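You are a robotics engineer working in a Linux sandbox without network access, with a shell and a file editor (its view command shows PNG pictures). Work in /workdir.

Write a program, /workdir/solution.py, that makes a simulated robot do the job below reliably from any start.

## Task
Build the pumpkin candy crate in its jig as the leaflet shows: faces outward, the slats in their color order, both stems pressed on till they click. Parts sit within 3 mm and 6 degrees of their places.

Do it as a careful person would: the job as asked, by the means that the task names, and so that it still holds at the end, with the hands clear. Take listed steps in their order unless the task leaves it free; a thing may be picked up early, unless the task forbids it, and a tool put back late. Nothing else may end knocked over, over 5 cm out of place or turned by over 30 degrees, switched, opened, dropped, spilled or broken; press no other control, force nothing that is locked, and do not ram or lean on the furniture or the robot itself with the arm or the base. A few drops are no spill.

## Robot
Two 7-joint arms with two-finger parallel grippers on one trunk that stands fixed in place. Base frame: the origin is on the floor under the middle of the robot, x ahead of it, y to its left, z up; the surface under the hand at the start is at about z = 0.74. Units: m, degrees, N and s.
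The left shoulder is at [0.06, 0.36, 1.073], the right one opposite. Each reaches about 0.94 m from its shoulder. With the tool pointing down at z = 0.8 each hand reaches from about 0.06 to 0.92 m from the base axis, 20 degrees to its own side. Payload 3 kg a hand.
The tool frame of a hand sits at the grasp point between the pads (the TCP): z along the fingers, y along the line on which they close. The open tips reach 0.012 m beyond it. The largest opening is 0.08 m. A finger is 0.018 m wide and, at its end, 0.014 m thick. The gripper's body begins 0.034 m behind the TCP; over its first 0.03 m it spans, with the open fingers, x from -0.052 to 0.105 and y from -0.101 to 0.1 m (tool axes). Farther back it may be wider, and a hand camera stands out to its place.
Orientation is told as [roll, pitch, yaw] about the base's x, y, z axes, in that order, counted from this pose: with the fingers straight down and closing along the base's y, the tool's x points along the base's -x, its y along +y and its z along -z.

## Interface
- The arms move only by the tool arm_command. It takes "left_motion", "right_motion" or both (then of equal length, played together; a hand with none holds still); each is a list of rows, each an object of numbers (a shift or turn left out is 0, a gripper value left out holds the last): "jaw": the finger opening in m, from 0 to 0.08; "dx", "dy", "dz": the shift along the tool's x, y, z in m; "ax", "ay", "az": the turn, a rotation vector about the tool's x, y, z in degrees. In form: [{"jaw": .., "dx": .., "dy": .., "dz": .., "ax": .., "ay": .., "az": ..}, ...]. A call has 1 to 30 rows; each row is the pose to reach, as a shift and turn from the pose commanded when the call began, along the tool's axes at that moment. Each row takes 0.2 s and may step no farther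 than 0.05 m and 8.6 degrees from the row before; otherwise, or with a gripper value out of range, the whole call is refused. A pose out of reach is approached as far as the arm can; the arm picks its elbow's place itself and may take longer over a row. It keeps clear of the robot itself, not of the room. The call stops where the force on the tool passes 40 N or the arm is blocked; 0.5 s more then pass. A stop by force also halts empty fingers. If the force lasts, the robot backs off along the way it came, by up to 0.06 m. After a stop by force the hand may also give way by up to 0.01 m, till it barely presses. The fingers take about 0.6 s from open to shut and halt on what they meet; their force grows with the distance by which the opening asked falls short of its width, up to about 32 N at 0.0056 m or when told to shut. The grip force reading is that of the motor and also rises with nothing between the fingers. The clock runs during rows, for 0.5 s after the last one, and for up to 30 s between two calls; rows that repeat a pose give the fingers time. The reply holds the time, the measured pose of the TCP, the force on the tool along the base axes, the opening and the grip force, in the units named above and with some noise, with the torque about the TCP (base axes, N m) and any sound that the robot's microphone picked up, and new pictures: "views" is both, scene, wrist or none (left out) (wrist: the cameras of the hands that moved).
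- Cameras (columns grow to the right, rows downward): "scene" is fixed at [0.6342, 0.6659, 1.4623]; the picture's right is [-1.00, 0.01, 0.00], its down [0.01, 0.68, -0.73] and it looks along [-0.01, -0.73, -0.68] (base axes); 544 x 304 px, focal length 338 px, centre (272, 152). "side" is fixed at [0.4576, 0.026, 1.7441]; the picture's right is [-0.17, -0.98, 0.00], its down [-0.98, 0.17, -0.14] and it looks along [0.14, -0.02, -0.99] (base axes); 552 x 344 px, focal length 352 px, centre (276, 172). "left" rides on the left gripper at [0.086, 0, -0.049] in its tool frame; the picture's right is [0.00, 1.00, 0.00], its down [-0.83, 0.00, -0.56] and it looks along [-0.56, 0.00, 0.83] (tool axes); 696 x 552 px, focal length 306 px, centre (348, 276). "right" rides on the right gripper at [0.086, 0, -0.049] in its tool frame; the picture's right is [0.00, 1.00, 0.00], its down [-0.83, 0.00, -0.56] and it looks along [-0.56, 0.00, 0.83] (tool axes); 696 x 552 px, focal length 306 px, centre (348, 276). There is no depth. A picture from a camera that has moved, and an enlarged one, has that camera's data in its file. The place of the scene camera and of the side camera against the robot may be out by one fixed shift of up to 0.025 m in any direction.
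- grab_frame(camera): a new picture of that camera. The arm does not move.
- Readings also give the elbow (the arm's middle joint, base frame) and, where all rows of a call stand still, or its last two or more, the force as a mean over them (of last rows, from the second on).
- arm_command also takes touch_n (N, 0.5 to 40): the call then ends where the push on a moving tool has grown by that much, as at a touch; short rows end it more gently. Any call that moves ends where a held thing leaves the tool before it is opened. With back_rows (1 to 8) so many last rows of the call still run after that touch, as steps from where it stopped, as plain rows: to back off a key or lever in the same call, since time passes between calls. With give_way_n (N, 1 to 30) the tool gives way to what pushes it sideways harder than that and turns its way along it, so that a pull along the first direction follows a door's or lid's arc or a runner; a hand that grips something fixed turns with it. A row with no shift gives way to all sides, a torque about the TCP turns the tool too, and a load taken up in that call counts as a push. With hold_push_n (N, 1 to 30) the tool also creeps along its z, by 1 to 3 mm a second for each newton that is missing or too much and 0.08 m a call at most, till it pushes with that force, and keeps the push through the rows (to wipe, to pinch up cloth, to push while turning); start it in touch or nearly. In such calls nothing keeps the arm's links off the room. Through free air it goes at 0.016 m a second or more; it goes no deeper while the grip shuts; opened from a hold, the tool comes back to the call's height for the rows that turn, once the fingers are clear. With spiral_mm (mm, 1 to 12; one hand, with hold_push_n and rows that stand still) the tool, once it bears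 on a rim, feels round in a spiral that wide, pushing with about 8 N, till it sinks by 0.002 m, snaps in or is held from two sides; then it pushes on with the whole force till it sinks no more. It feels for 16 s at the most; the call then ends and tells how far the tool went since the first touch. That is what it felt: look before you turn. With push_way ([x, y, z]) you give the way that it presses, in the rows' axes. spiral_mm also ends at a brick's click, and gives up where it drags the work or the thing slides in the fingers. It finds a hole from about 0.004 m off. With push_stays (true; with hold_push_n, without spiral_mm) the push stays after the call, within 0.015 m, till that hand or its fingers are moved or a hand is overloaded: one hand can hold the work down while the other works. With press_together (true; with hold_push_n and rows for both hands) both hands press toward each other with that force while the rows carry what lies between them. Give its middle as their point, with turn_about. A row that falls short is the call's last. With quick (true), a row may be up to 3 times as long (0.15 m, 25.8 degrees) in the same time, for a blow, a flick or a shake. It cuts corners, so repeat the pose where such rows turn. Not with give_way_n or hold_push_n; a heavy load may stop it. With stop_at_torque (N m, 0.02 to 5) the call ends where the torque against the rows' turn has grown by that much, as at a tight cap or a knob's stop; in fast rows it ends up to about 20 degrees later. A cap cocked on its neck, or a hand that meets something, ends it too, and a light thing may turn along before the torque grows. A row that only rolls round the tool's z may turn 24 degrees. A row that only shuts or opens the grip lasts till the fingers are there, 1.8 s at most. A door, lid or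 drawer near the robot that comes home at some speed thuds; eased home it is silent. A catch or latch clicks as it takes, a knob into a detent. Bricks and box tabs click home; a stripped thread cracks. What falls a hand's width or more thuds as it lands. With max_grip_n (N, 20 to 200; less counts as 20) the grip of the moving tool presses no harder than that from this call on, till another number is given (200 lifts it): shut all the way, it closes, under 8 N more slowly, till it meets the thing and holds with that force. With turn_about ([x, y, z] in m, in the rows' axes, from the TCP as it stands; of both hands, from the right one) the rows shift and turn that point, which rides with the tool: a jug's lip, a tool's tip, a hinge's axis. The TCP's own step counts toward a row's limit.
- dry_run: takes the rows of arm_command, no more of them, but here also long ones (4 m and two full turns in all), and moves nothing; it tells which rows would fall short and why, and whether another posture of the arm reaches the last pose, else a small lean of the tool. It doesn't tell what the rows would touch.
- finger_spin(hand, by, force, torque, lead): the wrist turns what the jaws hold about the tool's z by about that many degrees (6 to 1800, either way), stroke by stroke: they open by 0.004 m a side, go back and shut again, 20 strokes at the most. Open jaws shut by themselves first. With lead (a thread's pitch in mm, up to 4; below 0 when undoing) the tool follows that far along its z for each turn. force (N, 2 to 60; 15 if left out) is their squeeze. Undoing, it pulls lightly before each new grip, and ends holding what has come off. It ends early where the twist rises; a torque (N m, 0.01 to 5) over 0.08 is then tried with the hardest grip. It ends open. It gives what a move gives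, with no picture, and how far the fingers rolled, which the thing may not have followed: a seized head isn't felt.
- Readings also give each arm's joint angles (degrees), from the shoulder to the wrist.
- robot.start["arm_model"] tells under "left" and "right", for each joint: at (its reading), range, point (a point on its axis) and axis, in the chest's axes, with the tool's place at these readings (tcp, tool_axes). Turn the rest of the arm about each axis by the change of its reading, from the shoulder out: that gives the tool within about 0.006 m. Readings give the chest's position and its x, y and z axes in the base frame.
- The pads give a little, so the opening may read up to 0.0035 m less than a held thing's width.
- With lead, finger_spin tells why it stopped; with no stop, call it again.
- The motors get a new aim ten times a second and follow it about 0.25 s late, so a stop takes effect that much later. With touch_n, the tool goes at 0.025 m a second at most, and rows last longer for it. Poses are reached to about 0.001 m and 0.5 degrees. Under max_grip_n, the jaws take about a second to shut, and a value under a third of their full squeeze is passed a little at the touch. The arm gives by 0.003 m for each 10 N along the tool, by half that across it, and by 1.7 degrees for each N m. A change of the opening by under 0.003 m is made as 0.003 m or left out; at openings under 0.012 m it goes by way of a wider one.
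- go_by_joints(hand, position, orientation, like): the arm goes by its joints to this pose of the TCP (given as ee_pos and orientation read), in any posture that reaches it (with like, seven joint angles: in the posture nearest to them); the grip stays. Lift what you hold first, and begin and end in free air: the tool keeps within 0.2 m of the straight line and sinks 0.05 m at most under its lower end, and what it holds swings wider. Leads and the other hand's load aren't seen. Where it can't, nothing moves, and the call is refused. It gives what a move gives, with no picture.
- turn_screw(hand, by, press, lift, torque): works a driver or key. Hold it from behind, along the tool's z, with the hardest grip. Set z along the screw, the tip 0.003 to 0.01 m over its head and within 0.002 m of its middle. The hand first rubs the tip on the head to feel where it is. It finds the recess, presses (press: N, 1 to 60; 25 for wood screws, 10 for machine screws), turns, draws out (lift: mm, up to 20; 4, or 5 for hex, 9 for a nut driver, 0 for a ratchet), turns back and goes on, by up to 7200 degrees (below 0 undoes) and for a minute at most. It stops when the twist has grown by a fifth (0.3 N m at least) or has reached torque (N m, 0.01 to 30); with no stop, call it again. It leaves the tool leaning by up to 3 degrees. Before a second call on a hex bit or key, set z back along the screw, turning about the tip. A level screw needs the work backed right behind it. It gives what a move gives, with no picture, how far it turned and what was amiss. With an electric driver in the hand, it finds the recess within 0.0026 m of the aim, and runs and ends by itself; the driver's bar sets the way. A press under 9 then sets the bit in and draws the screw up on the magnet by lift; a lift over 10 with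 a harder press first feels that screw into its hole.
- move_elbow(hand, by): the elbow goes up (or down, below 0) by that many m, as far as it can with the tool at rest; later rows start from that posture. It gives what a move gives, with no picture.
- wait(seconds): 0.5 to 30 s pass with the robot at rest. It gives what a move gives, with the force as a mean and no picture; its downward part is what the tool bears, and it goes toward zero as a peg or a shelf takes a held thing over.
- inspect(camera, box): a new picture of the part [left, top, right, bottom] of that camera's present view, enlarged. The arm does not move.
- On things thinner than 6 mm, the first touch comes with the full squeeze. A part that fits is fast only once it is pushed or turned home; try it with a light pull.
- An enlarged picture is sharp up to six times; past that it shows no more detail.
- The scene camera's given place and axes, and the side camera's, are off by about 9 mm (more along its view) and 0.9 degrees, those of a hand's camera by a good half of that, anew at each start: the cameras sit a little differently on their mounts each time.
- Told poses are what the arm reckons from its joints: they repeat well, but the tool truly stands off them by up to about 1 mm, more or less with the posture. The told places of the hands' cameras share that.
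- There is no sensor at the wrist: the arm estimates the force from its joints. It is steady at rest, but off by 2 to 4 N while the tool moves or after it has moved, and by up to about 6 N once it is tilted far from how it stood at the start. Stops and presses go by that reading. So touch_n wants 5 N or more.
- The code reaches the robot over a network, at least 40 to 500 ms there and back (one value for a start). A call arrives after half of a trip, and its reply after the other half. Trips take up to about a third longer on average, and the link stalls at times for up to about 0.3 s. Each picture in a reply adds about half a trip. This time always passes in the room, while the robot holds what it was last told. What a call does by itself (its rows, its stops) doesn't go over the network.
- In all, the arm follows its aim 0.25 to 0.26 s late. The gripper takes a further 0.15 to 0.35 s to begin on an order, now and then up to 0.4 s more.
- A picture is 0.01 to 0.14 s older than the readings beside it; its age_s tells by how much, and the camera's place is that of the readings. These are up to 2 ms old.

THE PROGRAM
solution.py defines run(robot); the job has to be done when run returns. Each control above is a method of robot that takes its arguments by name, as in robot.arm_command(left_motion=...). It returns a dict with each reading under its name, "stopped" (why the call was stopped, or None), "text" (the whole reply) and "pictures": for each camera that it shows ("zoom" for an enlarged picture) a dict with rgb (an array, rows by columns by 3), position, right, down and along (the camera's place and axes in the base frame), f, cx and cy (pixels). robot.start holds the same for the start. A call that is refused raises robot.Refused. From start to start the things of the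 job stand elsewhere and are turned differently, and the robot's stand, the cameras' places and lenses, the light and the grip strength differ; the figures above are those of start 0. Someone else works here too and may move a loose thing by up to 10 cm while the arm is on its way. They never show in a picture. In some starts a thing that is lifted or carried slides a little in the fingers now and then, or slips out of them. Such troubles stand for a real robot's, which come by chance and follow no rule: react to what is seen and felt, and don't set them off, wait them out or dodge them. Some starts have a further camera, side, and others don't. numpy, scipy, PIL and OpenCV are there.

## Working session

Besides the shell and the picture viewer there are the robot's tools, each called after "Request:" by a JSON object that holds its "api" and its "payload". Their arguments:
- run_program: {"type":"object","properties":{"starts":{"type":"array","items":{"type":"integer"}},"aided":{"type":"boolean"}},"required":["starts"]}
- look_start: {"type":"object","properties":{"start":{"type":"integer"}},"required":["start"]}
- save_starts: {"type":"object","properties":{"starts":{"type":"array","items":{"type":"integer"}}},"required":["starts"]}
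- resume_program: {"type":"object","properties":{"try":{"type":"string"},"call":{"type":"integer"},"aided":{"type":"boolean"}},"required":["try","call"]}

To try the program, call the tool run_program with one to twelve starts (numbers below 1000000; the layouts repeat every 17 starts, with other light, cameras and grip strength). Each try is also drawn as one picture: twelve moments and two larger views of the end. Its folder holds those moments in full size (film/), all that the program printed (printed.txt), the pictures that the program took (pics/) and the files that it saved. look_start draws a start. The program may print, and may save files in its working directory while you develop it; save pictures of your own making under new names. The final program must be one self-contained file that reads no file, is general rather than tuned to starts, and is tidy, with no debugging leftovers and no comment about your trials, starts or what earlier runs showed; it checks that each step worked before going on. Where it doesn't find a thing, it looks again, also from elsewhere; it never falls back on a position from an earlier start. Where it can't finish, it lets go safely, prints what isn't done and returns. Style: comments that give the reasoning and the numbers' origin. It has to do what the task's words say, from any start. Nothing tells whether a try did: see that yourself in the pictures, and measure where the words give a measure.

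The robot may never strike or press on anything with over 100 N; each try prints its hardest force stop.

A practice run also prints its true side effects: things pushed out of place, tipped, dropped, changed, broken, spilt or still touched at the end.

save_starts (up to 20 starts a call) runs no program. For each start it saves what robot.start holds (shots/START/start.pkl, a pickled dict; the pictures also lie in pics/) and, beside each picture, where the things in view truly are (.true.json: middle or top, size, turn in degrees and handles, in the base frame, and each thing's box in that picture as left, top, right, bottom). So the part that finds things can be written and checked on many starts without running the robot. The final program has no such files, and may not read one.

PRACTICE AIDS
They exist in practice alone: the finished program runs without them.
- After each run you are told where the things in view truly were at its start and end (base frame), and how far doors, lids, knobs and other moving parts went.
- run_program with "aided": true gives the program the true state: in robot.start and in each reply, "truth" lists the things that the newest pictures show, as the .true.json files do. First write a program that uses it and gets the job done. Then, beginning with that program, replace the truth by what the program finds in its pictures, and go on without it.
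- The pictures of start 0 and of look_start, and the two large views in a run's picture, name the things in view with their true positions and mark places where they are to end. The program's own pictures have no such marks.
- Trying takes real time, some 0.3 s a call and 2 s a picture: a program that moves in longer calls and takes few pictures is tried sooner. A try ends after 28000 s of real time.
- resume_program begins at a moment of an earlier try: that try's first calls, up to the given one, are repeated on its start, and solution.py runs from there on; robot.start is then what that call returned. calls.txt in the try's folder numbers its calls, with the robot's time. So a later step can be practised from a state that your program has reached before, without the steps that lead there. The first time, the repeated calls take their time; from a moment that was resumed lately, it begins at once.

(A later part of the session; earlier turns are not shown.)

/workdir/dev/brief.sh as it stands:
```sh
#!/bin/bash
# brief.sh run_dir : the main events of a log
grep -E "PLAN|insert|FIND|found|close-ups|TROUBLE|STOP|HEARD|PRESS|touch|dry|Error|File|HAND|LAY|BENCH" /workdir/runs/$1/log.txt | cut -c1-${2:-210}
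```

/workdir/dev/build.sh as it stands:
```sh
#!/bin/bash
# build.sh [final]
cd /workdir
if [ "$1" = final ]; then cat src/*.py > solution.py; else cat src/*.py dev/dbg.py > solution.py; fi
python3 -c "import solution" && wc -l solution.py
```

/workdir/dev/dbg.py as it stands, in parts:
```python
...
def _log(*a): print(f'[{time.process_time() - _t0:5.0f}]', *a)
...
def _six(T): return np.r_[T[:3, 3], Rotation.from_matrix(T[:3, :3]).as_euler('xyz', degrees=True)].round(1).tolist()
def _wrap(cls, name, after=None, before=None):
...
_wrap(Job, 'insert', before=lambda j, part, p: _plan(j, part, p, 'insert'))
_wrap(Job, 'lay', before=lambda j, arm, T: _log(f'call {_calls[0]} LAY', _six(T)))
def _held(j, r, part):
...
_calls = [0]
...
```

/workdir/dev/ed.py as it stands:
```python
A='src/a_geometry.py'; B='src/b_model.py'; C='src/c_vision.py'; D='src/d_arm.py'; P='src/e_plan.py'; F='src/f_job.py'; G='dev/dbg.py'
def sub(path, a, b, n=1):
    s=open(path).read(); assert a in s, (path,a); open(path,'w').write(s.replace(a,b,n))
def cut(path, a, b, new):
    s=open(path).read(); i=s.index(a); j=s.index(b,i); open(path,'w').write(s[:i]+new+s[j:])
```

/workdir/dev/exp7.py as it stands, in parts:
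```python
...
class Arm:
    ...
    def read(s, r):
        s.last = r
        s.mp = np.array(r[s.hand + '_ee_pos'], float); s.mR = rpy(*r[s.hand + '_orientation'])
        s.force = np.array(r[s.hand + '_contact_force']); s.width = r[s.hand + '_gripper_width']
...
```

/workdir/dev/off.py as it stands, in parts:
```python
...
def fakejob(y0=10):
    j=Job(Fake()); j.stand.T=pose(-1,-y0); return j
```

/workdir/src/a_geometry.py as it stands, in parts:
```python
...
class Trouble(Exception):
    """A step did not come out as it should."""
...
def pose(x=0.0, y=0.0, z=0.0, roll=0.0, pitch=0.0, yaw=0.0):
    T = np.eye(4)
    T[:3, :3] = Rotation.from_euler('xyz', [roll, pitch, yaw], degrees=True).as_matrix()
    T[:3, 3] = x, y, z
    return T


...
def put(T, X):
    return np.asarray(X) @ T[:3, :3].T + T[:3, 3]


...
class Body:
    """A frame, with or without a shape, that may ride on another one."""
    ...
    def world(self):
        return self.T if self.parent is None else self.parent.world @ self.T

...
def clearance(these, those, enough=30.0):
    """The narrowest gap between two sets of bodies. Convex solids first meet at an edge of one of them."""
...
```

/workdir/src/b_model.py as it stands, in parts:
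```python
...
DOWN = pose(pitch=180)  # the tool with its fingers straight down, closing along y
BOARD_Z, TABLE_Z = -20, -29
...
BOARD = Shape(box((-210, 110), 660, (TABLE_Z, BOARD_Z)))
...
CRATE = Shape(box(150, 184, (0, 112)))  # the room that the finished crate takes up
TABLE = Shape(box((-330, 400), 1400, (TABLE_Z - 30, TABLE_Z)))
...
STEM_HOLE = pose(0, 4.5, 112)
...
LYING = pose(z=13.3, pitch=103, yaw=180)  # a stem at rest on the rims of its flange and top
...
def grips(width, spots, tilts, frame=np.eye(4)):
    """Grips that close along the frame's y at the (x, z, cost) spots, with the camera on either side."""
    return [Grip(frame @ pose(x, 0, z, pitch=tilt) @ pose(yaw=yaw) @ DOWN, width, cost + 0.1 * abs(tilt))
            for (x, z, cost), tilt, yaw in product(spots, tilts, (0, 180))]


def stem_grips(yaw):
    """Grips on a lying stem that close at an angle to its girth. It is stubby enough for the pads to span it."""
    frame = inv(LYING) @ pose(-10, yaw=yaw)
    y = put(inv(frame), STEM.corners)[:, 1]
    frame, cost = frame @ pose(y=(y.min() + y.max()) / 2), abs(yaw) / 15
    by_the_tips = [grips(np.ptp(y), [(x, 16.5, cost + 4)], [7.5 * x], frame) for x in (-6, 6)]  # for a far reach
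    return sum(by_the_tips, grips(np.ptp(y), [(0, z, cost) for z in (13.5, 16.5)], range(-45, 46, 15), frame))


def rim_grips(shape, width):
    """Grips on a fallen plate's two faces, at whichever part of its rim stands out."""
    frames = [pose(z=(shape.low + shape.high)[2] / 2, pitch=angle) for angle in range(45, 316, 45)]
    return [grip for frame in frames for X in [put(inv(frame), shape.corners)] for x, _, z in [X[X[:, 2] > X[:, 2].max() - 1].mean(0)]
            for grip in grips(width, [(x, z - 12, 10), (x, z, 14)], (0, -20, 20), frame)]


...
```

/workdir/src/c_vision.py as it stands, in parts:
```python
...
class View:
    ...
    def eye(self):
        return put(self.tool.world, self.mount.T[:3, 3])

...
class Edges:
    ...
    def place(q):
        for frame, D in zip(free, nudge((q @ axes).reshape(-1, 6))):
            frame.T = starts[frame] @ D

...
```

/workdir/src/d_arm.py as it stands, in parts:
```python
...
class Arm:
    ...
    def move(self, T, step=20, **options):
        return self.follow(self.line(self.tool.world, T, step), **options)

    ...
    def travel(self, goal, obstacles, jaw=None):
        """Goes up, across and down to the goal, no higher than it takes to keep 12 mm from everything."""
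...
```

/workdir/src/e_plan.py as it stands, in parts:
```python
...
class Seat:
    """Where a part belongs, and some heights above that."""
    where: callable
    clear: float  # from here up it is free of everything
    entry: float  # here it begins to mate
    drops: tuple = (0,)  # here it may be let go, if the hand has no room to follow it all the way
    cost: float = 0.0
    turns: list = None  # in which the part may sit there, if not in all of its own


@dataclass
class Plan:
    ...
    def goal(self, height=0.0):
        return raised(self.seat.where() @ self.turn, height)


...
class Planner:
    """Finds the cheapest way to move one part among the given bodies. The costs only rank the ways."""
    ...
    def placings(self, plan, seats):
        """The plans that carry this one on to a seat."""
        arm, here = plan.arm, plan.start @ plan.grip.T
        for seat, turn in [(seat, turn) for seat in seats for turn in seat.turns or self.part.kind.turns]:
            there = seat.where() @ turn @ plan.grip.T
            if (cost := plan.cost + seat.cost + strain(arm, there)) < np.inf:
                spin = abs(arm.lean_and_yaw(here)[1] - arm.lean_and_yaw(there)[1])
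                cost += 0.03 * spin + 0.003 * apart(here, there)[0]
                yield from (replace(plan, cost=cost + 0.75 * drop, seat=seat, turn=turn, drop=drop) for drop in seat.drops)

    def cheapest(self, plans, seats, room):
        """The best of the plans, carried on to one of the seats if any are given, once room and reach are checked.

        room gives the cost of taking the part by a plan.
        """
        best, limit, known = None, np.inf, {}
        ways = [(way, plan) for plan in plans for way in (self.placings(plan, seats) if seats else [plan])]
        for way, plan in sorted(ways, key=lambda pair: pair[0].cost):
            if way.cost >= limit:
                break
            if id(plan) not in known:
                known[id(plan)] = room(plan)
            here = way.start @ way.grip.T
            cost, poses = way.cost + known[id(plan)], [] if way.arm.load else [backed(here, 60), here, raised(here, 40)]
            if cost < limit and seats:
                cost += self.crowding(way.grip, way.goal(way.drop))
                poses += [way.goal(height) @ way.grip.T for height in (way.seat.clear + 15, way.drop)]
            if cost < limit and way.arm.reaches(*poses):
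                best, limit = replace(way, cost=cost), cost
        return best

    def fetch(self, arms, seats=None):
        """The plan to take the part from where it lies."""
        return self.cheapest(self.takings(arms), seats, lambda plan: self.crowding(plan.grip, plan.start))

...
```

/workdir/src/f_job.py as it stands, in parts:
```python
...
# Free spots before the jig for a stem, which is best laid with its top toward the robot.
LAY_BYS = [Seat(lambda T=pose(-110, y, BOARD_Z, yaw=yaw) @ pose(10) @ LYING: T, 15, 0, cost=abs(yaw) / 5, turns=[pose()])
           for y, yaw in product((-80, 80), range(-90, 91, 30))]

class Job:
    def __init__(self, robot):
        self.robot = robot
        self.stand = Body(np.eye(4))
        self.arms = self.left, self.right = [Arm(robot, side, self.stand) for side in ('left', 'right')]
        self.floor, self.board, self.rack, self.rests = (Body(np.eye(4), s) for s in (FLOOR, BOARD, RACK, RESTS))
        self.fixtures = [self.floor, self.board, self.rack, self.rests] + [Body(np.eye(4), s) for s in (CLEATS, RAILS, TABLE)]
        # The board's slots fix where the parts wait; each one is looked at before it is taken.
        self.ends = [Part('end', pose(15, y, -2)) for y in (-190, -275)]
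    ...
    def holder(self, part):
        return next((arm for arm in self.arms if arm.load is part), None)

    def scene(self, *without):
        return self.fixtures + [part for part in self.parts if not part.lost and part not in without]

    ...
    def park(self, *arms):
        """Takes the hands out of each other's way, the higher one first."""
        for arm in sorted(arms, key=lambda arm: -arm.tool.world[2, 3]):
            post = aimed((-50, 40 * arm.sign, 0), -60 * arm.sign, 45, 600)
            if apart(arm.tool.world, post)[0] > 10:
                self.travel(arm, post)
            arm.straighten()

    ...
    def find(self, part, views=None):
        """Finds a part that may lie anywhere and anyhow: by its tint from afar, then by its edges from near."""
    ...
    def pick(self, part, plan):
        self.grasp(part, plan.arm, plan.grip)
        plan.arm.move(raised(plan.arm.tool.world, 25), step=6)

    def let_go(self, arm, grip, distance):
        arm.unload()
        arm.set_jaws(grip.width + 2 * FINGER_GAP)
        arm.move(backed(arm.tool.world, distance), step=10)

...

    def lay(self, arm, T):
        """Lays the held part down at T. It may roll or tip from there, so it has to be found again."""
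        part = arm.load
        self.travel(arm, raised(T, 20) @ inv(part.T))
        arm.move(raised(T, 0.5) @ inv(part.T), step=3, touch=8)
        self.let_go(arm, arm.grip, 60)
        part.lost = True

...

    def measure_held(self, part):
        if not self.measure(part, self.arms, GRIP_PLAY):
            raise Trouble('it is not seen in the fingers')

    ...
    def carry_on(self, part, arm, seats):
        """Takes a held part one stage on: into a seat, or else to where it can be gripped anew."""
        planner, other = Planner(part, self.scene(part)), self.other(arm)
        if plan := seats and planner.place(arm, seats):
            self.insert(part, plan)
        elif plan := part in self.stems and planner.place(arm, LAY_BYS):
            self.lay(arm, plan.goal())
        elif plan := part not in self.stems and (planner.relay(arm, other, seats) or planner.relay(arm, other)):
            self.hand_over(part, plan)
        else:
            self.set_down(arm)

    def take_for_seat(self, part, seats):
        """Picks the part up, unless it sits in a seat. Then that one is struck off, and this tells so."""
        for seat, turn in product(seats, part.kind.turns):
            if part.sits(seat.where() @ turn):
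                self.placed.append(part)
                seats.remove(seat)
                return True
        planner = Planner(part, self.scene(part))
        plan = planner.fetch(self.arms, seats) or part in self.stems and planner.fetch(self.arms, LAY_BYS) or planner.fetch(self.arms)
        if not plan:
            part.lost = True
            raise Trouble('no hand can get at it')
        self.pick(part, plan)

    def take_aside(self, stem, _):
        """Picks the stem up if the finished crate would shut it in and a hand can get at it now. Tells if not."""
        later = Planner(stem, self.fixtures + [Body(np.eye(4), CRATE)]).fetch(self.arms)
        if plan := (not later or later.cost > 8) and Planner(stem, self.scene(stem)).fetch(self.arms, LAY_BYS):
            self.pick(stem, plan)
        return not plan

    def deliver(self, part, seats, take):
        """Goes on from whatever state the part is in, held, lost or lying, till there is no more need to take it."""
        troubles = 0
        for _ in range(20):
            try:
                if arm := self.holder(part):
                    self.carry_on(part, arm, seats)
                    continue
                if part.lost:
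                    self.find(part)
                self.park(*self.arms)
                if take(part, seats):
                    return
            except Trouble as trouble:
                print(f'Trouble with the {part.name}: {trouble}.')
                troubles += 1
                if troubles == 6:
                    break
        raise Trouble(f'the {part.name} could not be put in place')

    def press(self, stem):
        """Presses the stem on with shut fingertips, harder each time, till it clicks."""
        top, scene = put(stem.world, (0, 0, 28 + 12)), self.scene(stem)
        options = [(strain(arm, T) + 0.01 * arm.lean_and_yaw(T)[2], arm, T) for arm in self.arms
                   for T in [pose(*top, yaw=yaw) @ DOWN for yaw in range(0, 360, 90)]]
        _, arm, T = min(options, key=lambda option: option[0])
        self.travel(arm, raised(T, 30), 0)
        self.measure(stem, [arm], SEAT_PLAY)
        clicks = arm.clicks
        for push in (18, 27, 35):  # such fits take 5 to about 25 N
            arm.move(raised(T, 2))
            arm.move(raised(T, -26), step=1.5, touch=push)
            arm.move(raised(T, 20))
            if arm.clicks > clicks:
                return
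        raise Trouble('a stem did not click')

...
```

```bash
cd /workdir; dev/brief.sh 017_start4 220 | grep -v dry | tail -22; grep -A14 "insert stem" runs/017_start4/log.txt | head -12 | cut -c1-200; grep -c " J " runs/017_start4/log.txt; grep -c dry runs/017_start4/log.txt;  dev/brief.sh 017_start0 220 | tail -14; ls runs/017_start0/film
```

```text
[  169] call 488 PLAN dowel left cost 1.8 drop 0 w 12 grip [0.0, 0.0, 1.0, 0.0, -0.0, 180.0] from [-156.0, 0.0, -3.0, 0.0, -0.0, -90.0] to [0.1, 0.2, 105.5, 0.0, -0.0, -90.2] slack 184 54
[  170] call 495 insert dowel left cost 0.5 drop 0 w 12 grip [0.0, 0.0, 1.0, 0.0, -0.0, 180.0] from [-156.4, -0.4, 22.1, 0.1, -0.2, -90.0] to [0.2, 0.2, 105.5, 0.0, -0.0, -90.1] slack 189 54
[  182] call 525 PLAN stem right cost 7.5 drop 0.0 w 30 grip [-5.2, 0.9, 8.5, -131.8, -49.2, 132.4] from [6.3, -140.4, -3.7, 0.1, -14.9, 83.2] to None slack 69 69
[  183] call 532 LAY [-173.3, -4.3, -6.6, -179.3, 76.5, -126.4]
[  183] call 537 FIND stem
[  183]   close-ups of [-166.    4.   -0.] 4
[  197]   found [-169.5, -4.6, -6.4, -180.0, 76.8, -106.8] axis [ 0.28  0.93 -0.23]
[  197] call 557 PLAN stem right cost 23.6 drop 1.5 w 30 grip [-5.2, 0.9, 8.5, -48.1, -49.1, 32.7] from [-167.7, 4.7, -3.2, 0.1, 45.1, 103.3] to [-4.1, 87.3, 122.0, -47.6, -49.1, 32.4] slack 37 20
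[  198] call 565 insert stem right cost 12.4 drop 1.5 w 30 grip [-5.2, 0.9, 8.5, -48.1, -49.1, 32.7] from [-167.3, 4.9, 21.4, 0.1, 45.1, 103.3] to [-4.1, 87.3, 122.0, -47.6, -49.1, 32.4] slack 40 20
[  199] call 571 TROUBLE it is not seen in the fingers
[  199] call 573 insert stem right cost 8.7 drop 1.5 w 30 grip [-5.5, 1.3, 9.8, -50.8, -51.3, 36.2] from [-4.3, 86.1, 146.2, -47.6, -49.2, 32.7] to [-5.5, 87.4, 123.3, -50.5, -51.4, 36.0] slack 25 26
[  201] call 578 TROUBLE it is not seen in the fingers
[  201] call 580 insert stem right cost 8.6 drop 1.5 w 30 grip [-5.5, 1.3, 10.0, -50.4, -51.0, 35.7] from [-5.8, 86.9, 147.3, -50.5, -51.5, 35.8] to [-5.6, 87.3, 123.5, -50.2, -51.2, 35.6] slack 29 25
[  202] call 585 TROUBLE it is not seen in the fingers
[  202] call 587 insert stem right cost 8.7 drop 1.5 w 30 grip [-5.6, 1.5, 10.1, -50.1, -50.7, 35.3] from [-5.2, 86.1, 147.5, -49.9, -51.4, 35.2] to [-5.6, 87.5, 123.6, -50.0, -50.8, 35.3] slack 29 25
[  203] call 592 TROUBLE it is not seen in the fingers
[  203] call 594 insert stem right cost 8.7 drop 1.5 w 30 grip [-5.8, 1.7, 10.5, -50.1, -50.7, 35.2] from [-6.4, 86.5, 148.1, -50.0, -50.6, 35.5] to [-5.9, 87.7, 123.9, -50.0, -50.8, 35.3] slack 29 25
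[  205] call 599 TROUBLE it is not seen in the fingers
[  205] call 601 insert stem right cost 8.8 drop 1.5 w 30 grip [-5.8, 1.8, 10.6, -50.0, -50.6, 35.2] from [-6.3, 86.3, 147.8, -49.9, -50.9, 35.2] to [-5.9, 87.8, 124.1, -50.0, -50.7, 35.2] slack 29 24
[  206] call 606 TROUBLE it is not seen in the fingers
[  206] call 606 TROUBLE the stem could not be put in place
[  206] call 608 TROUBLE there is nowhere to lay it
[  198] call 565 insert stem right cost 12.4 drop 1.5 w 30 grip [-5.2, 0.9, 8.5, -48.1, -49.1, 32.7] from [-167.3, 4.9, 21.4, 0.1, 45.1, 103.3] to [-4.1, 87.3, 122.0, -47.6, -49.1, 32.4] slack 40 20
[  199]   v085 sup 0.19 stem [0.7, 84.9, 136.1, 0.5, 2.8, -1.0] bias [-0.7 -1.1 -0.5] [-0.4 -0.7 -0.2]
[  199] call 571 TROUBLE it is not seen in the fingers
Trouble with the stem: it is not seen in the fingers.
[  199] call 573 insert stem right cost 8.7 drop 1.5 w 30 grip [-5.5, 1.3, 9.8, -50.8, -51.3, 36.2] from [-4.3, 86.1, 146.2, -47.6, -49.2, 32.7] to [-5.5, 87.4, 123.3, -50.5, -51.4, 36.0] slack 25 26
[  201]   v086 sup 0.19 stem [-0.2, 85.6, 137.3, 0.1, -0.4, -0.1] bias [-0.9 -0.5  0.5] [ 0.2 -1.3  0. ]
[  201] call 578 TROUBLE it is not seen in the fingers
Trouble with the stem: it is not seen in the fingers.
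[  201] call 580 insert stem right cost 8.6 drop 1.5 w 30 grip [-5.5, 1.3, 10.0, -50.4, -51.0, 35.7] from [-5.8, 86.9, 147.3, -50.5, -51.5, 35.8] to [-5.6, 87.3, 123.5, -50.2, -51.2, 35.6] slack 29 25
[  202]   v087 sup 0.20 stem [0.5, 84.7, 137.4, 0.5, -0.5, 0.1] bias [-0.7 -0.5  0.3] [ 0.1 -1.1  0. ]
[  202] call 585 TROUBLE it is not seen in the fingers
Trouble with the stem: it is not seen in the fingers.
62
14
[  168] call 473 insert divider right cost 8.4 drop 10 w 6 grip [0.0, 0.0, 73.0, 0.0, -0.0, 0.0] from [-144.3, -275.1, 95.7, -0.1, -0.1, -0.3] to [0.0, -24.0, 83.0, 0.0, -0.0, 0.0] slack 253 34
[  177] call 506 PLAN dowel left cost 3.3 drop 0 w 12 grip [0.0, 0.0, 1.0, 0.0, -0.0, 180.0] from [-156.0, 0.0, -3.0, 0.0, -0.0, -90.0] to [0.4, 0.4, 105.5, 0.0, -0.0, -90.1] slack 159 32
[  178] call 513 insert dowel left cost 1.7 drop 0 w 12 grip [0.0, 0.0, 1.0, 0.0, -0.0, 180.0] from [-156.3, 0.7, 22.2, 0.0, 0.4, -90.1] to [0.4, 0.4, 105.5, 0.0, -0.0, -90.1] slack 163 32
[  185] call 540 PLAN stem left cost 1.9 drop 1.5 w 23 grip [0.0, 0.0, 21.0, 0.0, -0.0, 30.0] from [-155.0, 122.0, 15.2, -0.1, 0.2, -65.1] to [0.5, 86.8, 134.4, -0.1, 0.0, -59.9] slack 217 66
[  186] call 547 insert stem left cost 1.8 drop 1.5 w 23 grip [-0.0, -0.0, 21.0, 0.0, -0.0, 30.0] from [-155.2, 121.6, 39.0, 0.1, 0.2, -63.3] to [0.6, 86.8, 134.4, -0.1, 0.0, -59.9] slack 221 66
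[  192] call 569 PRESS
[  193]    HEARD snap
[  193]    touch left [ 1.2 -1.  -1.3]
[  194] call 579 PLAN stem right cost 21.4 drop 3.5 w 25 grip [-6.0, 0.0, 17.0, 0.0, -58.0, 0.0] from [-129.4, -112.9, -4.5, 0.0, 45.4, -176.7] to [0.6, -92.4, 132.5, 0.5, -57.7, 89.4] slack 253 104
[  194] call 588 insert stem right cost 8.8 drop 3.5 w 25 grip [-6.0, 0.0, 17.0, 0.0, -58.0, 0.0] from [-129.6, -113.3, 21.7, 0.3, 45.3, -176.8] to [0.6, -92.4, 132.5, 0.5, -57.7, 89.4] slack 264 104
[  200] call 611 PRESS
[  201]    touch right [ 1.7 -2.   2.5]
[  201]    HEARD snap
[  201]    touch right [ 0.3 -2.3  2.1]
00_0s.png
01_33s.png
02_80s.png
03_146s.png
04_195s.png
05_245s.png
06_308s.png
07_384s.png
08_480s.png
09_632s.png
10_779s.png
11_961s.png
```

View /workdir/runs/017_start0/film.png

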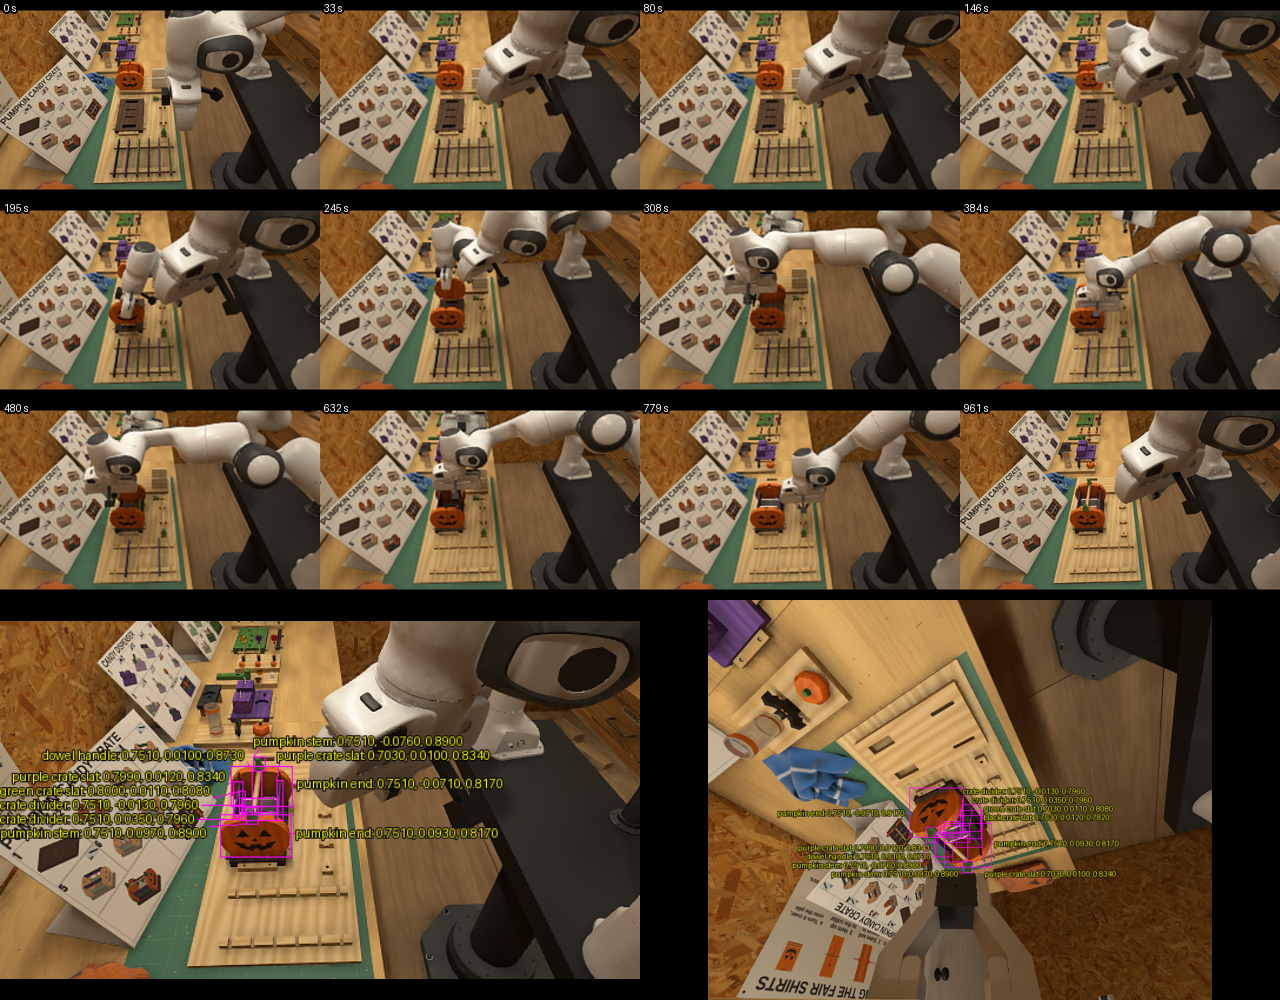

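```bash
cd /workdir && cat > /tmp/e.py <<'EOF'
exec(open('dev/ed.py').read())
sub(B,'''    cost: float = 0.0


def grips(width, spots, tilts, frame=np.eye(4)):''','''    cost: float = 0.0
    true: bool = True  # whether the part keeps its pose as the pads close on it


def grips(width, spots, tilts, frame=np.eye(4), true=True):''')
sub(B,"cost + 0.1 * abs(tilt))\n","cost + 0.1 * abs(tilt), true)\n")
cut(B,"    by_the_tips =","def rim_grips",'''    by_the_tips = [grips(np.ptp(y), [(x, 16.5, cost + 4)], [7.5 * x], frame, False) for x in (-6, 6)]  # for a far reach
    return sum(by_the_tips, grips(np.ptp(y), [(0, z, cost) for z in (13.5, 16.5)], range(-45, 46, 15), frame, yaw == 0))


''')
sub(P,'''        for seat, turn in [(seat, turn) for seat in seats for turn in seat.turns or self.part.kind.turns]:
''','''        seats = [seat for seat in seats if plan.grip.true or not seat.entry]
        for seat, turn in [(seat, turn) for seat in seats for turn in seat.turns or self.part.kind.turns]:
''')
sub(P,"(self.placings(plan, seats) if seats else [plan])","([plan] if seats is None else self.placings(plan, seats))")
cut(F,"LAY_BYS = ","class Job",'''LAY_BYS = [(pose(x, y, BOARD_Z, yaw=yaw) @ pose(10) @ LYING, abs(yaw) / 5)
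           for (x, y), yaw in product(((-112, -80), (-112, 80), (-190, -85), (-190, 85)), range(-90, 91, 30))]


''')
cut(F,"    def lay(self","    def measure_held",'''    def patches(self, part, spots):
        """Seats at those of the (pose, cost) spots on the board that leave room round the part."""
        others = [body for body in self.scene(part) if body.shape not in (BOARD, TABLE)]
        return [Seat(lambda T=T: T, 15, 0, cost=cost + (15 - gap) / 2, turns=[pose()])
                for T, cost in spots if (gap := clearance([Body(T, part.shape)], others, 15)) > 4]

    def set_down(self, arm):
        """Lays the held part on a free patch of the board. It may roll or tip there, so it has to be found again."""
        part, planner = arm.load, Planner(arm.load, self.scene(arm.load))
        X = put(part.world, part.shape.corners)
        as_it_hangs = [(pose(x, y, BOARD_Z, yaw=yaw) @ pose(*-X.mean(0)[:2], -X[:, 2].min()) @ part.world, 0)
                       for x, y, yaw in product((-180, -115, -50), range(-280, 281, 40), range(0, 360, 90))]
        plan = (part in self.stems and planner.place(arm, self.patches(part, LAY_BYS))
                or planner.place(arm, self.patches(part, as_it_hangs)))
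        if not plan:
            raise Trouble('there is nowhere to lay it')
        self.travel(arm, plan.goal(20) @ plan.grip.T)
        arm.move(plan.goal(0.5) @ plan.grip.T, step=3, touch=8)
        self.let_go(arm, arm.grip, 60)
        part.lost = True

''')
sub(F,"        if plan := seats and planner.place(arm, seats):","        if plan := planner.place(arm, seats):")
sub(F,'''        elif plan := part in self.stems and planner.place(arm, LAY_BYS):
            self.lay(arm, plan.goal())
''','')
sub(F,'''        plan = planner.fetch(self.arms, seats) or part in self.stems and planner.fetch(self.arms, LAY_BYS) or planner.fetch(self.arms)
''','''        plan = (planner.fetch(self.arms, seats) or part in self.stems and planner.fetch(self.arms, self.patches(part, LAY_BYS))
                or planner.fetch(self.arms))
''')
cut(F,"    def take_aside(","    def press(",'''    def take_aside(self, stem, _):
        """Picks a lying stem up now if it would be harder to get at beside the finished crate. Tells if there is no need."""
        now, later = (Planner(stem, bodies).fetch(self.arms, self.patches(stem, LAY_BYS)) if stem.world[2, 2] < 0.9 else None
                      for bodies in (self.scene(stem), self.fixtures + [Body(np.eye(4), CRATE)]))
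        if not now or later and later.cost < now.cost + 3:
            return True
        self.pick(stem, now)

    def deliver(self, part, seats, take):
        """Goes on from whatever state the part is in, held, lost or lying, till there is no more need to take it."""
        troubles = in_a_row = 0
        for _ in range(20):
            try:
                if arm := self.holder(part):
                    self.carry_on(part, arm, seats if in_a_row < 2 else [])  # a grip that has failed twice is changed
                else:
                    if part.lost:
                        self.find(part)
                    self.park(*self.arms)
                    if take(part, seats):
                        return
                in_a_row = 0
            except Trouble as trouble:
                print(f'Trouble with the {part.name}: {trouble}.')
                troubles, in_a_row = troubles + 1, in_a_row + 1
                if troubles == 7:
                    break
        raise Trouble(f'the {part.name} could not be put in place')

''')
sub(G,"_wrap(Job, 'lay', before=lambda j, arm, T: _log(f'call {_calls[0]} LAY', _six(T)))","_wrap(Job, 'set_down', lambda j, r, arm: _log(f'call {_calls[0]} LAY', _six(arm.tool.world @ DOWN)))")
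EOF
python3 /tmp/e.py && dev/build.sh && cat > /tmp/t9.py <<'EOF'
exec(open('dev/off.py').read())
for y0 in (-90,60):
    j=fakejob(y0); st=j.stems[0]; st.lost=False
    j.ends[0].T=pose(0,82);j.ends[1].T=pose(0,-82,yaw=180); j.dividers[0].T=pose(0,24); j.dividers[1].T=pose(0,-24); j.dowel.T=pose(0,0,104.5,yaw=90)
    for k,s in enumerate(j.slats): s.T=pose(48*(-1)**k,0,13+26*(k//2),yaw=90)
    for k,(T,c) in enumerate(LAY_BYS):
        if k%7==0: print(); print(y0,put(T,st.middle)[:2].round(),end=': ')
        st.T=T
        if not j.patches(st,[(T,c)]): print('  blocked',end=''); continue
        r=[Planner(st,j.scene(st)).fetch(j.arms,[Seat(lambda e=e:e.world@STEM_HOLE,10,10,(1.5,3.5))]) for e in j.ends]
        print('  ',[round(p.cost) if p else None for p in r],end='',flush=True)
EOF
python3 /tmp/t9.py; echo; grep -A30 "call 588 insert stem" runs/017_start0/log.txt | grep -E "sup|off seat" | cut -c1-170
```

```text
1489 solution.py

-90 [-112.  -79.]:    [None, None]   [None, None]   [25, 23]   [22, 22]   [None, None]   [None, None]   [None, None]
-90 [-112.   81.]:    [None, None]   [21, 20]   [None, None]   [21, 22]   [23, 25]   [None, None]   [None, None]
-90 [-190.  -84.]:    [20, 19]   [None, None]   [None, None]   [22, 22]   [21, 22]   [None, None]   [26, 26]
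-90 [-190.   86.]:    [20, 19]   [None, None]   [22, 21]   [22, 22]   [None, None]   [None, None]   [19, 20]
60 [-112.  -79.]:    [None, None]   [None, None]   [25, 23]   [22, 21]   [None, None]   [20, 21]   [None, None]
60 [-112.   81.]:    [None, None]   [None, None]   [None, None]   [22, 22]   [23, 25]   [None, None]   [None, None]
60 [-190.  -84.]:    [20, 19]   [None, None]   [None, None]   [22, 22]   [21, 22]   [None, None]   [22, 23]
60 [-190.   86.]:    [None, None]   [None, None]   [22, 21]   [22, 22]   [None, None]   [None, None]   [19, 20]
[  196]   v096 sup 0.42 stem [2.0, -86.8, 137.0, -0.2, 0.5, 89.7] bias [-1.4  0.3  0.4] [-0.  -0.7 -0.3]
[  196]     off seat [ 1.3  0.  25.1 -0.5 -0.5 -0.3] in hand [-0.7  0.1  0.   0.3  0.2 -0.5] w 24.1 F [ 0.18 -0.59 -0.09]
[  197]   v097 sup 0.35 stem [0.7, -86.0, 125.4, 0.4, -0.2, 90.2] bias [-1.1  0.5  0.1] [ 0.7 -0.5 -0.9]
[  197]     off seat [-0.2  0.9 13.5  0.1  0.   0.2] in hand [-1.8  0.1  0.6  0.3 -0.1 -0.4] w 24.1 F [ 0.27 -1.3   1.5 ]
[  198]   v098 sup 0.40 stem [1.1, -87.4, 123.8, 0.5, -0.6, 90.2] bias [-1.2  0.4  0.5] [ 0.4 -1.  -0.9]
[  198]     off seat [ 0.2 -0.4 12.   0.5  0.2  0.3] in hand [-0.9  0.1  0.3  0.3 -0.5 -0.3] w 24.1 F [ 0.41 -1.03  1.67]
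[  199]   v099 sup 0.33 stem [0.2, -86.5, 116.3, 0.1, -0.2, 89.8] bias [-1.4  0.5  0.5] [ 1.3 -0.4 -1.1]
[  199]     off seat [-0.6  0.6  4.6 -0.  -0.2 -0.1] in hand [-3.   0.3  1.2  0.4 -0.1 -0.6] w 24.1 F [ 1.53 -1.27  0.54]
[  200]   v100 sup 0.40 stem [0.5, -86.7, 113.5, 0.4, -0.9, 89.9] bias [-1.3  0.2  0.2] [ 0.3 -0.5 -0.5]
[  201]   v101 sup 0.41 stem [0.4, -86.7, 113.8, 0.2, -0.6, 90.0] bias [ 0.5 -0.4 -0.1]
```

```bash
cd /workdir && echo "BENCH.update(end=.4, slat=.4, divider=1, dowel=1, stem=.5)" >> solution.py
```

```text
(no output)
```

Request:
{"api": "run_program", "payload": {"starts": [2,5], "aided": true}}

```text
start 2: the program ran to its end; ended at 2084 s after 768 calls; force stops 1, the hardest at 52 N; side effects: cr end1 on the floor; cr floor was pushed out of place; picture: runs/018_start2/film.png
truly, at the start (base frame, m): pumpkin end middle [0.766, -0.13, 0.815], turned 90.0 degrees; crate divider middle [0.606, -0.13, 0.794], turned -90.0 degrees; pumpkin end middle [0.766, -0.215, 0.815], turned -90.0 degrees; crate divider middle [0.606, -0.215, 0.794], turned -90.0 degrees; black crate slat middle [0.66, 0.295, 0.765], turned -90.0 degrees; black crate slat middle [0.786, 0.295, 0.765], turned -90.0 degrees; green crate slat middle [0.576, 0.295, 0.765], turned -90.0 degrees; green crate slat middle [0.702, 0.295, 0.765], turned -90.0 degrees; purple crate slat middle [0.618, 0.295, 0.765], turned -90.0 degrees; purple crate slat middle [0.744, 0.295, 0.765], turned -90.0 degrees; dowel handle middle [0.595, 0.06, 0.765], turned -90.0 degrees; pumpkin stem middle [0.596, 0.182, 0.772], turned -90.0 degrees; pumpkin stem middle [0.643, -0.074, 0.76], turned 159.0 degrees; pumpkin lid middle [0.786, -0.365, 0.777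], turned -90.0 degrees; plywood bat middle [0.858, -0.365, 0.776], turned -90.0 degrees; hopper tube middle [0.928, -0.365, 0.81], turned -90.0 degrees
truly, at the end (base frame, m): pumpkin end middle [0.74, 0.077, 0.01], turned 75.0 degrees; crate divider middle [0.589, -0.057, 0.794], turned -94.0 degrees; pumpkin end middle [0.744, -0.154, 0.815], turned -94.0 degrees; crate divider middle [0.584, -0.142, 0.794], turned -94.0 degrees; black crate slat middle [0.676, 0.362, 0.765], turned -94.0 degrees; black crate slat middle [0.802, 0.352, 0.765], turned -94.0 degrees; green crate slat middle [0.593, 0.368, 0.765], turned -94.0 degrees; green crate slat middle [0.718, 0.359, 0.765], turned -94.0 degrees; purple crate slat middle [0.635, 0.365, 0.765], turned -94.0 degrees; purple crate slat middle [0.76, 0.356, 0.765], turned -94.0 degrees; dowel handle middle [0.594, 0.132, 0.765], turned -94.0 degrees; pumpkin stem middle [0.604, 0.254, 0.772], turned -94.0 degrees; pumpkin stem middle [0.622, 0.023, 0.76], turned 39.0 degrees
placed 0 calls 768 cpu 751 | now the measured one | [  579] call 636 TROUBLE the right arm did not get there: stopped in row 11 (right hand): the held thing left the tool; the commanded pose is now the measured one | [  670] call 701 TROUBLE it is nowhere to be seen | [  751] call 765 TROUBLE it is nowhere to be seen | [  751] call 765 TROUBLE the end could not be put in place | Not finished: the end could not be put in place

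start 5: the program ran to its end; ended at 2502 s after 1615 calls; force stops 0; side effects: cr purple1 is still touched; picture: runs/018_start5/film.png
truly, at the start (base frame, m): pumpkin end middle [0.766, -0.28, 0.815], turned 90.0 degrees; crate divider middle [0.606, -0.28, 0.794], turned -90.0 degrees; pumpkin end middle [0.766, -0.365, 0.815], turned -90.0 degrees; crate divider middle [0.606, -0.365, 0.794], turned -90.0 degrees; black crate slat middle [0.66, 0.145, 0.765], turned -90.0 degrees; black crate slat middle [0.786, 0.145, 0.765], turned -90.0 degrees; green crate slat middle [0.576, 0.145, 0.765], turned -90.0 degrees; green crate slat middle [0.702, 0.145, 0.765], turned -90.0 degrees; purple crate slat middle [0.618, 0.145, 0.765], turned -90.0 degrees; purple crate slat middle [0.744, 0.145, 0.765], turned -90.0 degrees; dowel handle middle [0.595, -0.09, 0.765], turned -90.0 degrees; pumpkin stem middle [0.596, 0.032, 0.772], turned -90.0 degrees; pumpkin stem middle [0.681, -0.225, 0.76], turned 19.0 degrees; crate assembly board middle [0.701, -0.09, 0.753], turned -90.0 degrees; crate floor middle [0.751, -0.09, 0.759], turned -90.0 degrees; folded orange t-shirt middle [0.706, 0.396, 0.771], turned -89.0 degrees
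truly, at the end (base frame, m): pumpkin end middle [0.752, -0.007, 0.817], turned 90.0 degrees; crate divider middle [0.606, -0.28, 0.794], turned -90.0 degrees; pumpkin end middle [0.752, -0.171, 0.817], turned -90.0 degrees; crate divider middle [0.606, -0.365, 0.794], turned -90.0 degrees; black crate slat middle [0.799, -0.089, 0.782], turned -90.0 degrees; black crate slat middle [0.647, -0.005, 0.752], turned -81.0 degrees; green crate slat middle [0.703, -0.089, 0.808], turned -90.0 degrees; green crate slat middle [0.704, -0.089, 0.782], turned -90.0 degrees; purple crate slat middle [0.577, -0.012, 0.913], turned -72.0 degrees; purple crate slat middle [0.704, -0.09, 0.834], turned -90.0 degrees; dowel handle middle [0.596, -0.09, 0.765], turned -89.0 degrees; pumpkin stem middle [0.596, 0.032, 0.772], turned -90.0 degrees; pumpkin stem middle [0.614, -0.073, 0.76], turned 50.0 degrees; crate assembly board middle [0.701, -0.09, 0.753], turned -90.0 degrees; crate floor middle [0.751, -0.09, 0.759], turned -90.0 degrees; crate leaflet middle [1.031, -0.011, 0.873], turned -92.0 degrees
solution.py:1387: UserWarning: Gimbal lock detected. Setting third angle to zero since it is not possible to uniquely determine all angles.
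  if before: before(self, *a, **k)
placed 5 calls 1615 cpu 661 |  655] call 1603 TROUBLE the right arm did not get there: out of reach | [  658] call 1607 TROUBLE the right arm did not get there: out of reach | [  661] call 1611 TROUBLE the right arm did not get there: out of reach | [  661] call 1611 TROUBLE the purple slat could not be put in place | Not finished: the purple slat could not be put in place | [  661] call 1615 TROUBLE there is nowhere to lay it
```

```bash
cd /workdir; dev/brief.sh 018_start2 190 | grep -v "dry" | sed -n '7,60p' | cut -c9-
```

```text
  found [-104.9, -143.0, -6.9, -180.0, 77.0, -71.0] axis [-0.32  0.92 -0.23]
  found centre [-108. -135.   -9.] truth [([-109.0, -134.0, -9.0], 159.0, 103)]
call 75 PLAN stem right cost 8.3 drop 0 w 26 grip [-5.4, 0.0, 9.0, -180.0, -77.0, -180.0] from [-108.2, -133.5, -3.7, 0.0, 0.0, 109.0] to [-112.0, -80.0, -3.5, 0.0, 0.0, 180.0] slack
call 85 BENCH DROP stem at [-102.0, -87.2, 73.6, -179.7, 77.3, -7.4] 6 15
   BENCH truth [([-156.0, 122.0, 3.0], -90.0, 0), ([-107.0, -120.0, -9.0], 167.0, 103)]
call 87 TROUBLE it slipped from the fingers
call 87 FIND stem
  close-ups of [-113.  -86.    0.] 4
  found [-100.9, -127.5, -6.5, -180.0, 76.6, -55.4] axis [-0.55  0.8  -0.23]
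  found centre [-106. -120.   -9.] truth [([-107.0, -120.0, -9.0], 167.0, 103)]
call 107 PLAN stem left cost 10.0 drop 0 w 26 grip [-5.3, -1.9, 8.5, -131.7, 70.2, 50.0] from [-104.7, -118.6, -3.4, 0.1, -0.4, -70.4] to [-111.5, -78.1, -3.5, 0.0, 0.0, -15.0] slack
call 118 LAY [-111.5, -78.8, 56.4, -0.1, -0.0, -14.8]
call 118 FIND stem
  close-ups of [-114.  -80.   -0.] 4
  found [-102.9, -80.9, -6.9, 180.0, 76.8, -4.8] axis [-0.97  0.08 -0.23]
  found centre [-112.  -80.   -9.] truth [([-113.0, -80.0, -9.0], -135.0, 103)]
call 140 PLAN stem left cost 2.0 drop 0 w 26 grip [-5.4, 0.0, 9.0, -180.0, -77.0, -180.0] from [-112.9, -80.0, -3.7, 0.0, 0.2, 175.2] to [-112.0, -80.0, -3.5, 0.0, 0.0, 180.0] slack 
call 151 LAY [-112.1, -79.8, 56.8, 0.2, 0.1, -179.9]
call 151 FIND stem
  close-ups of [-114.  -80.   -0.] 4
  found [-102.6, -80.1, -6.9, 180.0, 76.9, -0.3] axis [-0.97  0.01 -0.23]
  found centre [-111.  -80.   -9.] truth [([-112.0, -80.0, -9.0], -130.0, 103)]
call 173 PLAN stem left cost 1.9 drop 0 w 26 grip [-5.4, 0.0, 9.0, -180.0, -77.0, -180.0] from [-112.6, -80.0, -3.7, 0.0, 0.1, 179.7] to [-112.0, -80.0, -3.5, 0.0, 0.0, 180.0] slack 
call 184 LAY [-112.0, -79.8, 56.5, 0.1, 0.0, -180.0]
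call 184 FIND stem
  close-ups of [-113.  -80.   -0.] 4
  found [-102.4, -79.5, -6.9, 180.0, 76.8, 0.7] axis [-0.97 -0.01 -0.23]
  found centre [-111.  -80.   -9.] truth [([-112.0, -80.0, -9.0], -129.0, 103)]
call 206 PLAN stem right cost 1.9 drop 0 w 26 grip [-5.4, 0.0, 9.0, -180.0, -77.0, -180.0] from [-112.4, -79.6, -3.7, 0.0, 0.2, -179.3] to [-112.0, -80.0, -3.5, 0.0, 0.0, 180.0] slac
call 217 LAY [-111.7, -79.8, 56.7, 0.2, -0.2, -180.0]
call 217 FIND stem
  close-ups of [-113.  -80.   -0.] 4
  found [-101.1, -81.7, -6.4, -180.0, 76.5, -2.6] axis [-0.97  0.04 -0.23]
  found centre [-110.  -81.   -9.] truth [([-111.0, -81.0, -9.0], -122.0, 103)]
call 237 PLAN stem left cost 2.1 drop 0 w 26 grip [-5.4, 0.0, 9.0, 180.0, 77.0, -0.0] from [-111.1, -81.3, -3.3, 0.0, -0.5, -2.6] to [-112.0, -80.0, -3.5, 0.0, -0.0, -0.0] slack 106 
call 248 LAY [-111.8, -79.5, 57.0, -0.0, -0.2, 0.2]
call 248 FIND stem
  close-ups of [-113.  -79.   -0.] 4
  found [-102.3, -79.4, -6.5, 180.0, 76.5, 0.1] axis [-0.97 -0.   -0.23]
  found centre [-111.  -79.   -9.] truth [([-112.0, -79.0, -9.0], -122.0, 103)]
call 270 PLAN stem right cost 1.4 drop 0 w 26 grip [-5.4, 0.0, 9.0, -180.0, -77.0, -180.0] from [-112.3, -79.4, -3.3, 0.0, 0.5, -179.9] to [-112.0, -80.0, -3.5, 0.0, 0.0, 180.0] slac
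call 281 LAY [-111.5, -79.9, 56.9, -0.1, 0.3, -179.9]
call 281 FIND stem
  close-ups of [-112.  -80.   -0.] 4
  found [-101.3, -82.4, -6.5, 180.0, 76.5, -2.5] axis [-0.97  0.04 -0.23]
  found centre [-110.  -82.   -9.] truth [([-111.0, -82.0, -9.0], -114.0, 103)]
call 302 PLAN stem right cost 2.6 drop 0 w 26 grip [-5.3, -1.9, 8.5, 131.7, -70.2, -130.0] from [-110.8, -80.1, -3.3, -0.1, 0.5, 162.5] to [-111.5, -78.1, -3.5, 0.0, 0.0, 165.0] slac
call 313 LAY [-111.3, -77.1, 56.9, 0.1, 0.1, 165.3]
call 313 FIND stem
  close-ups of [-114.  -79.   -0.] 4
  found [-103.7, -88.7, -6.9, 180.0, 76.8, -12.2] axis [-0.95  0.21 -0.23]
  found centre [-112.  -87.   -9.] truth [([-113.0, -87.0, -9.0], -106.0, 103)]
call 333 PLAN stem right cost 5.4 drop 0 w 26 grip [-5.3, -1.9, 8.5, 131.7, -70.2, -130.0] from [-112.5, -84.9, -3.7, -0.0, 0.1, 152.8] to [-111.5, -78.1, -3.5, 0.0, 0.0, 165.0] slac
call 344 LAY [-111.4, -78.1, 56.4, 0.1, -0.3, 165.3]
```

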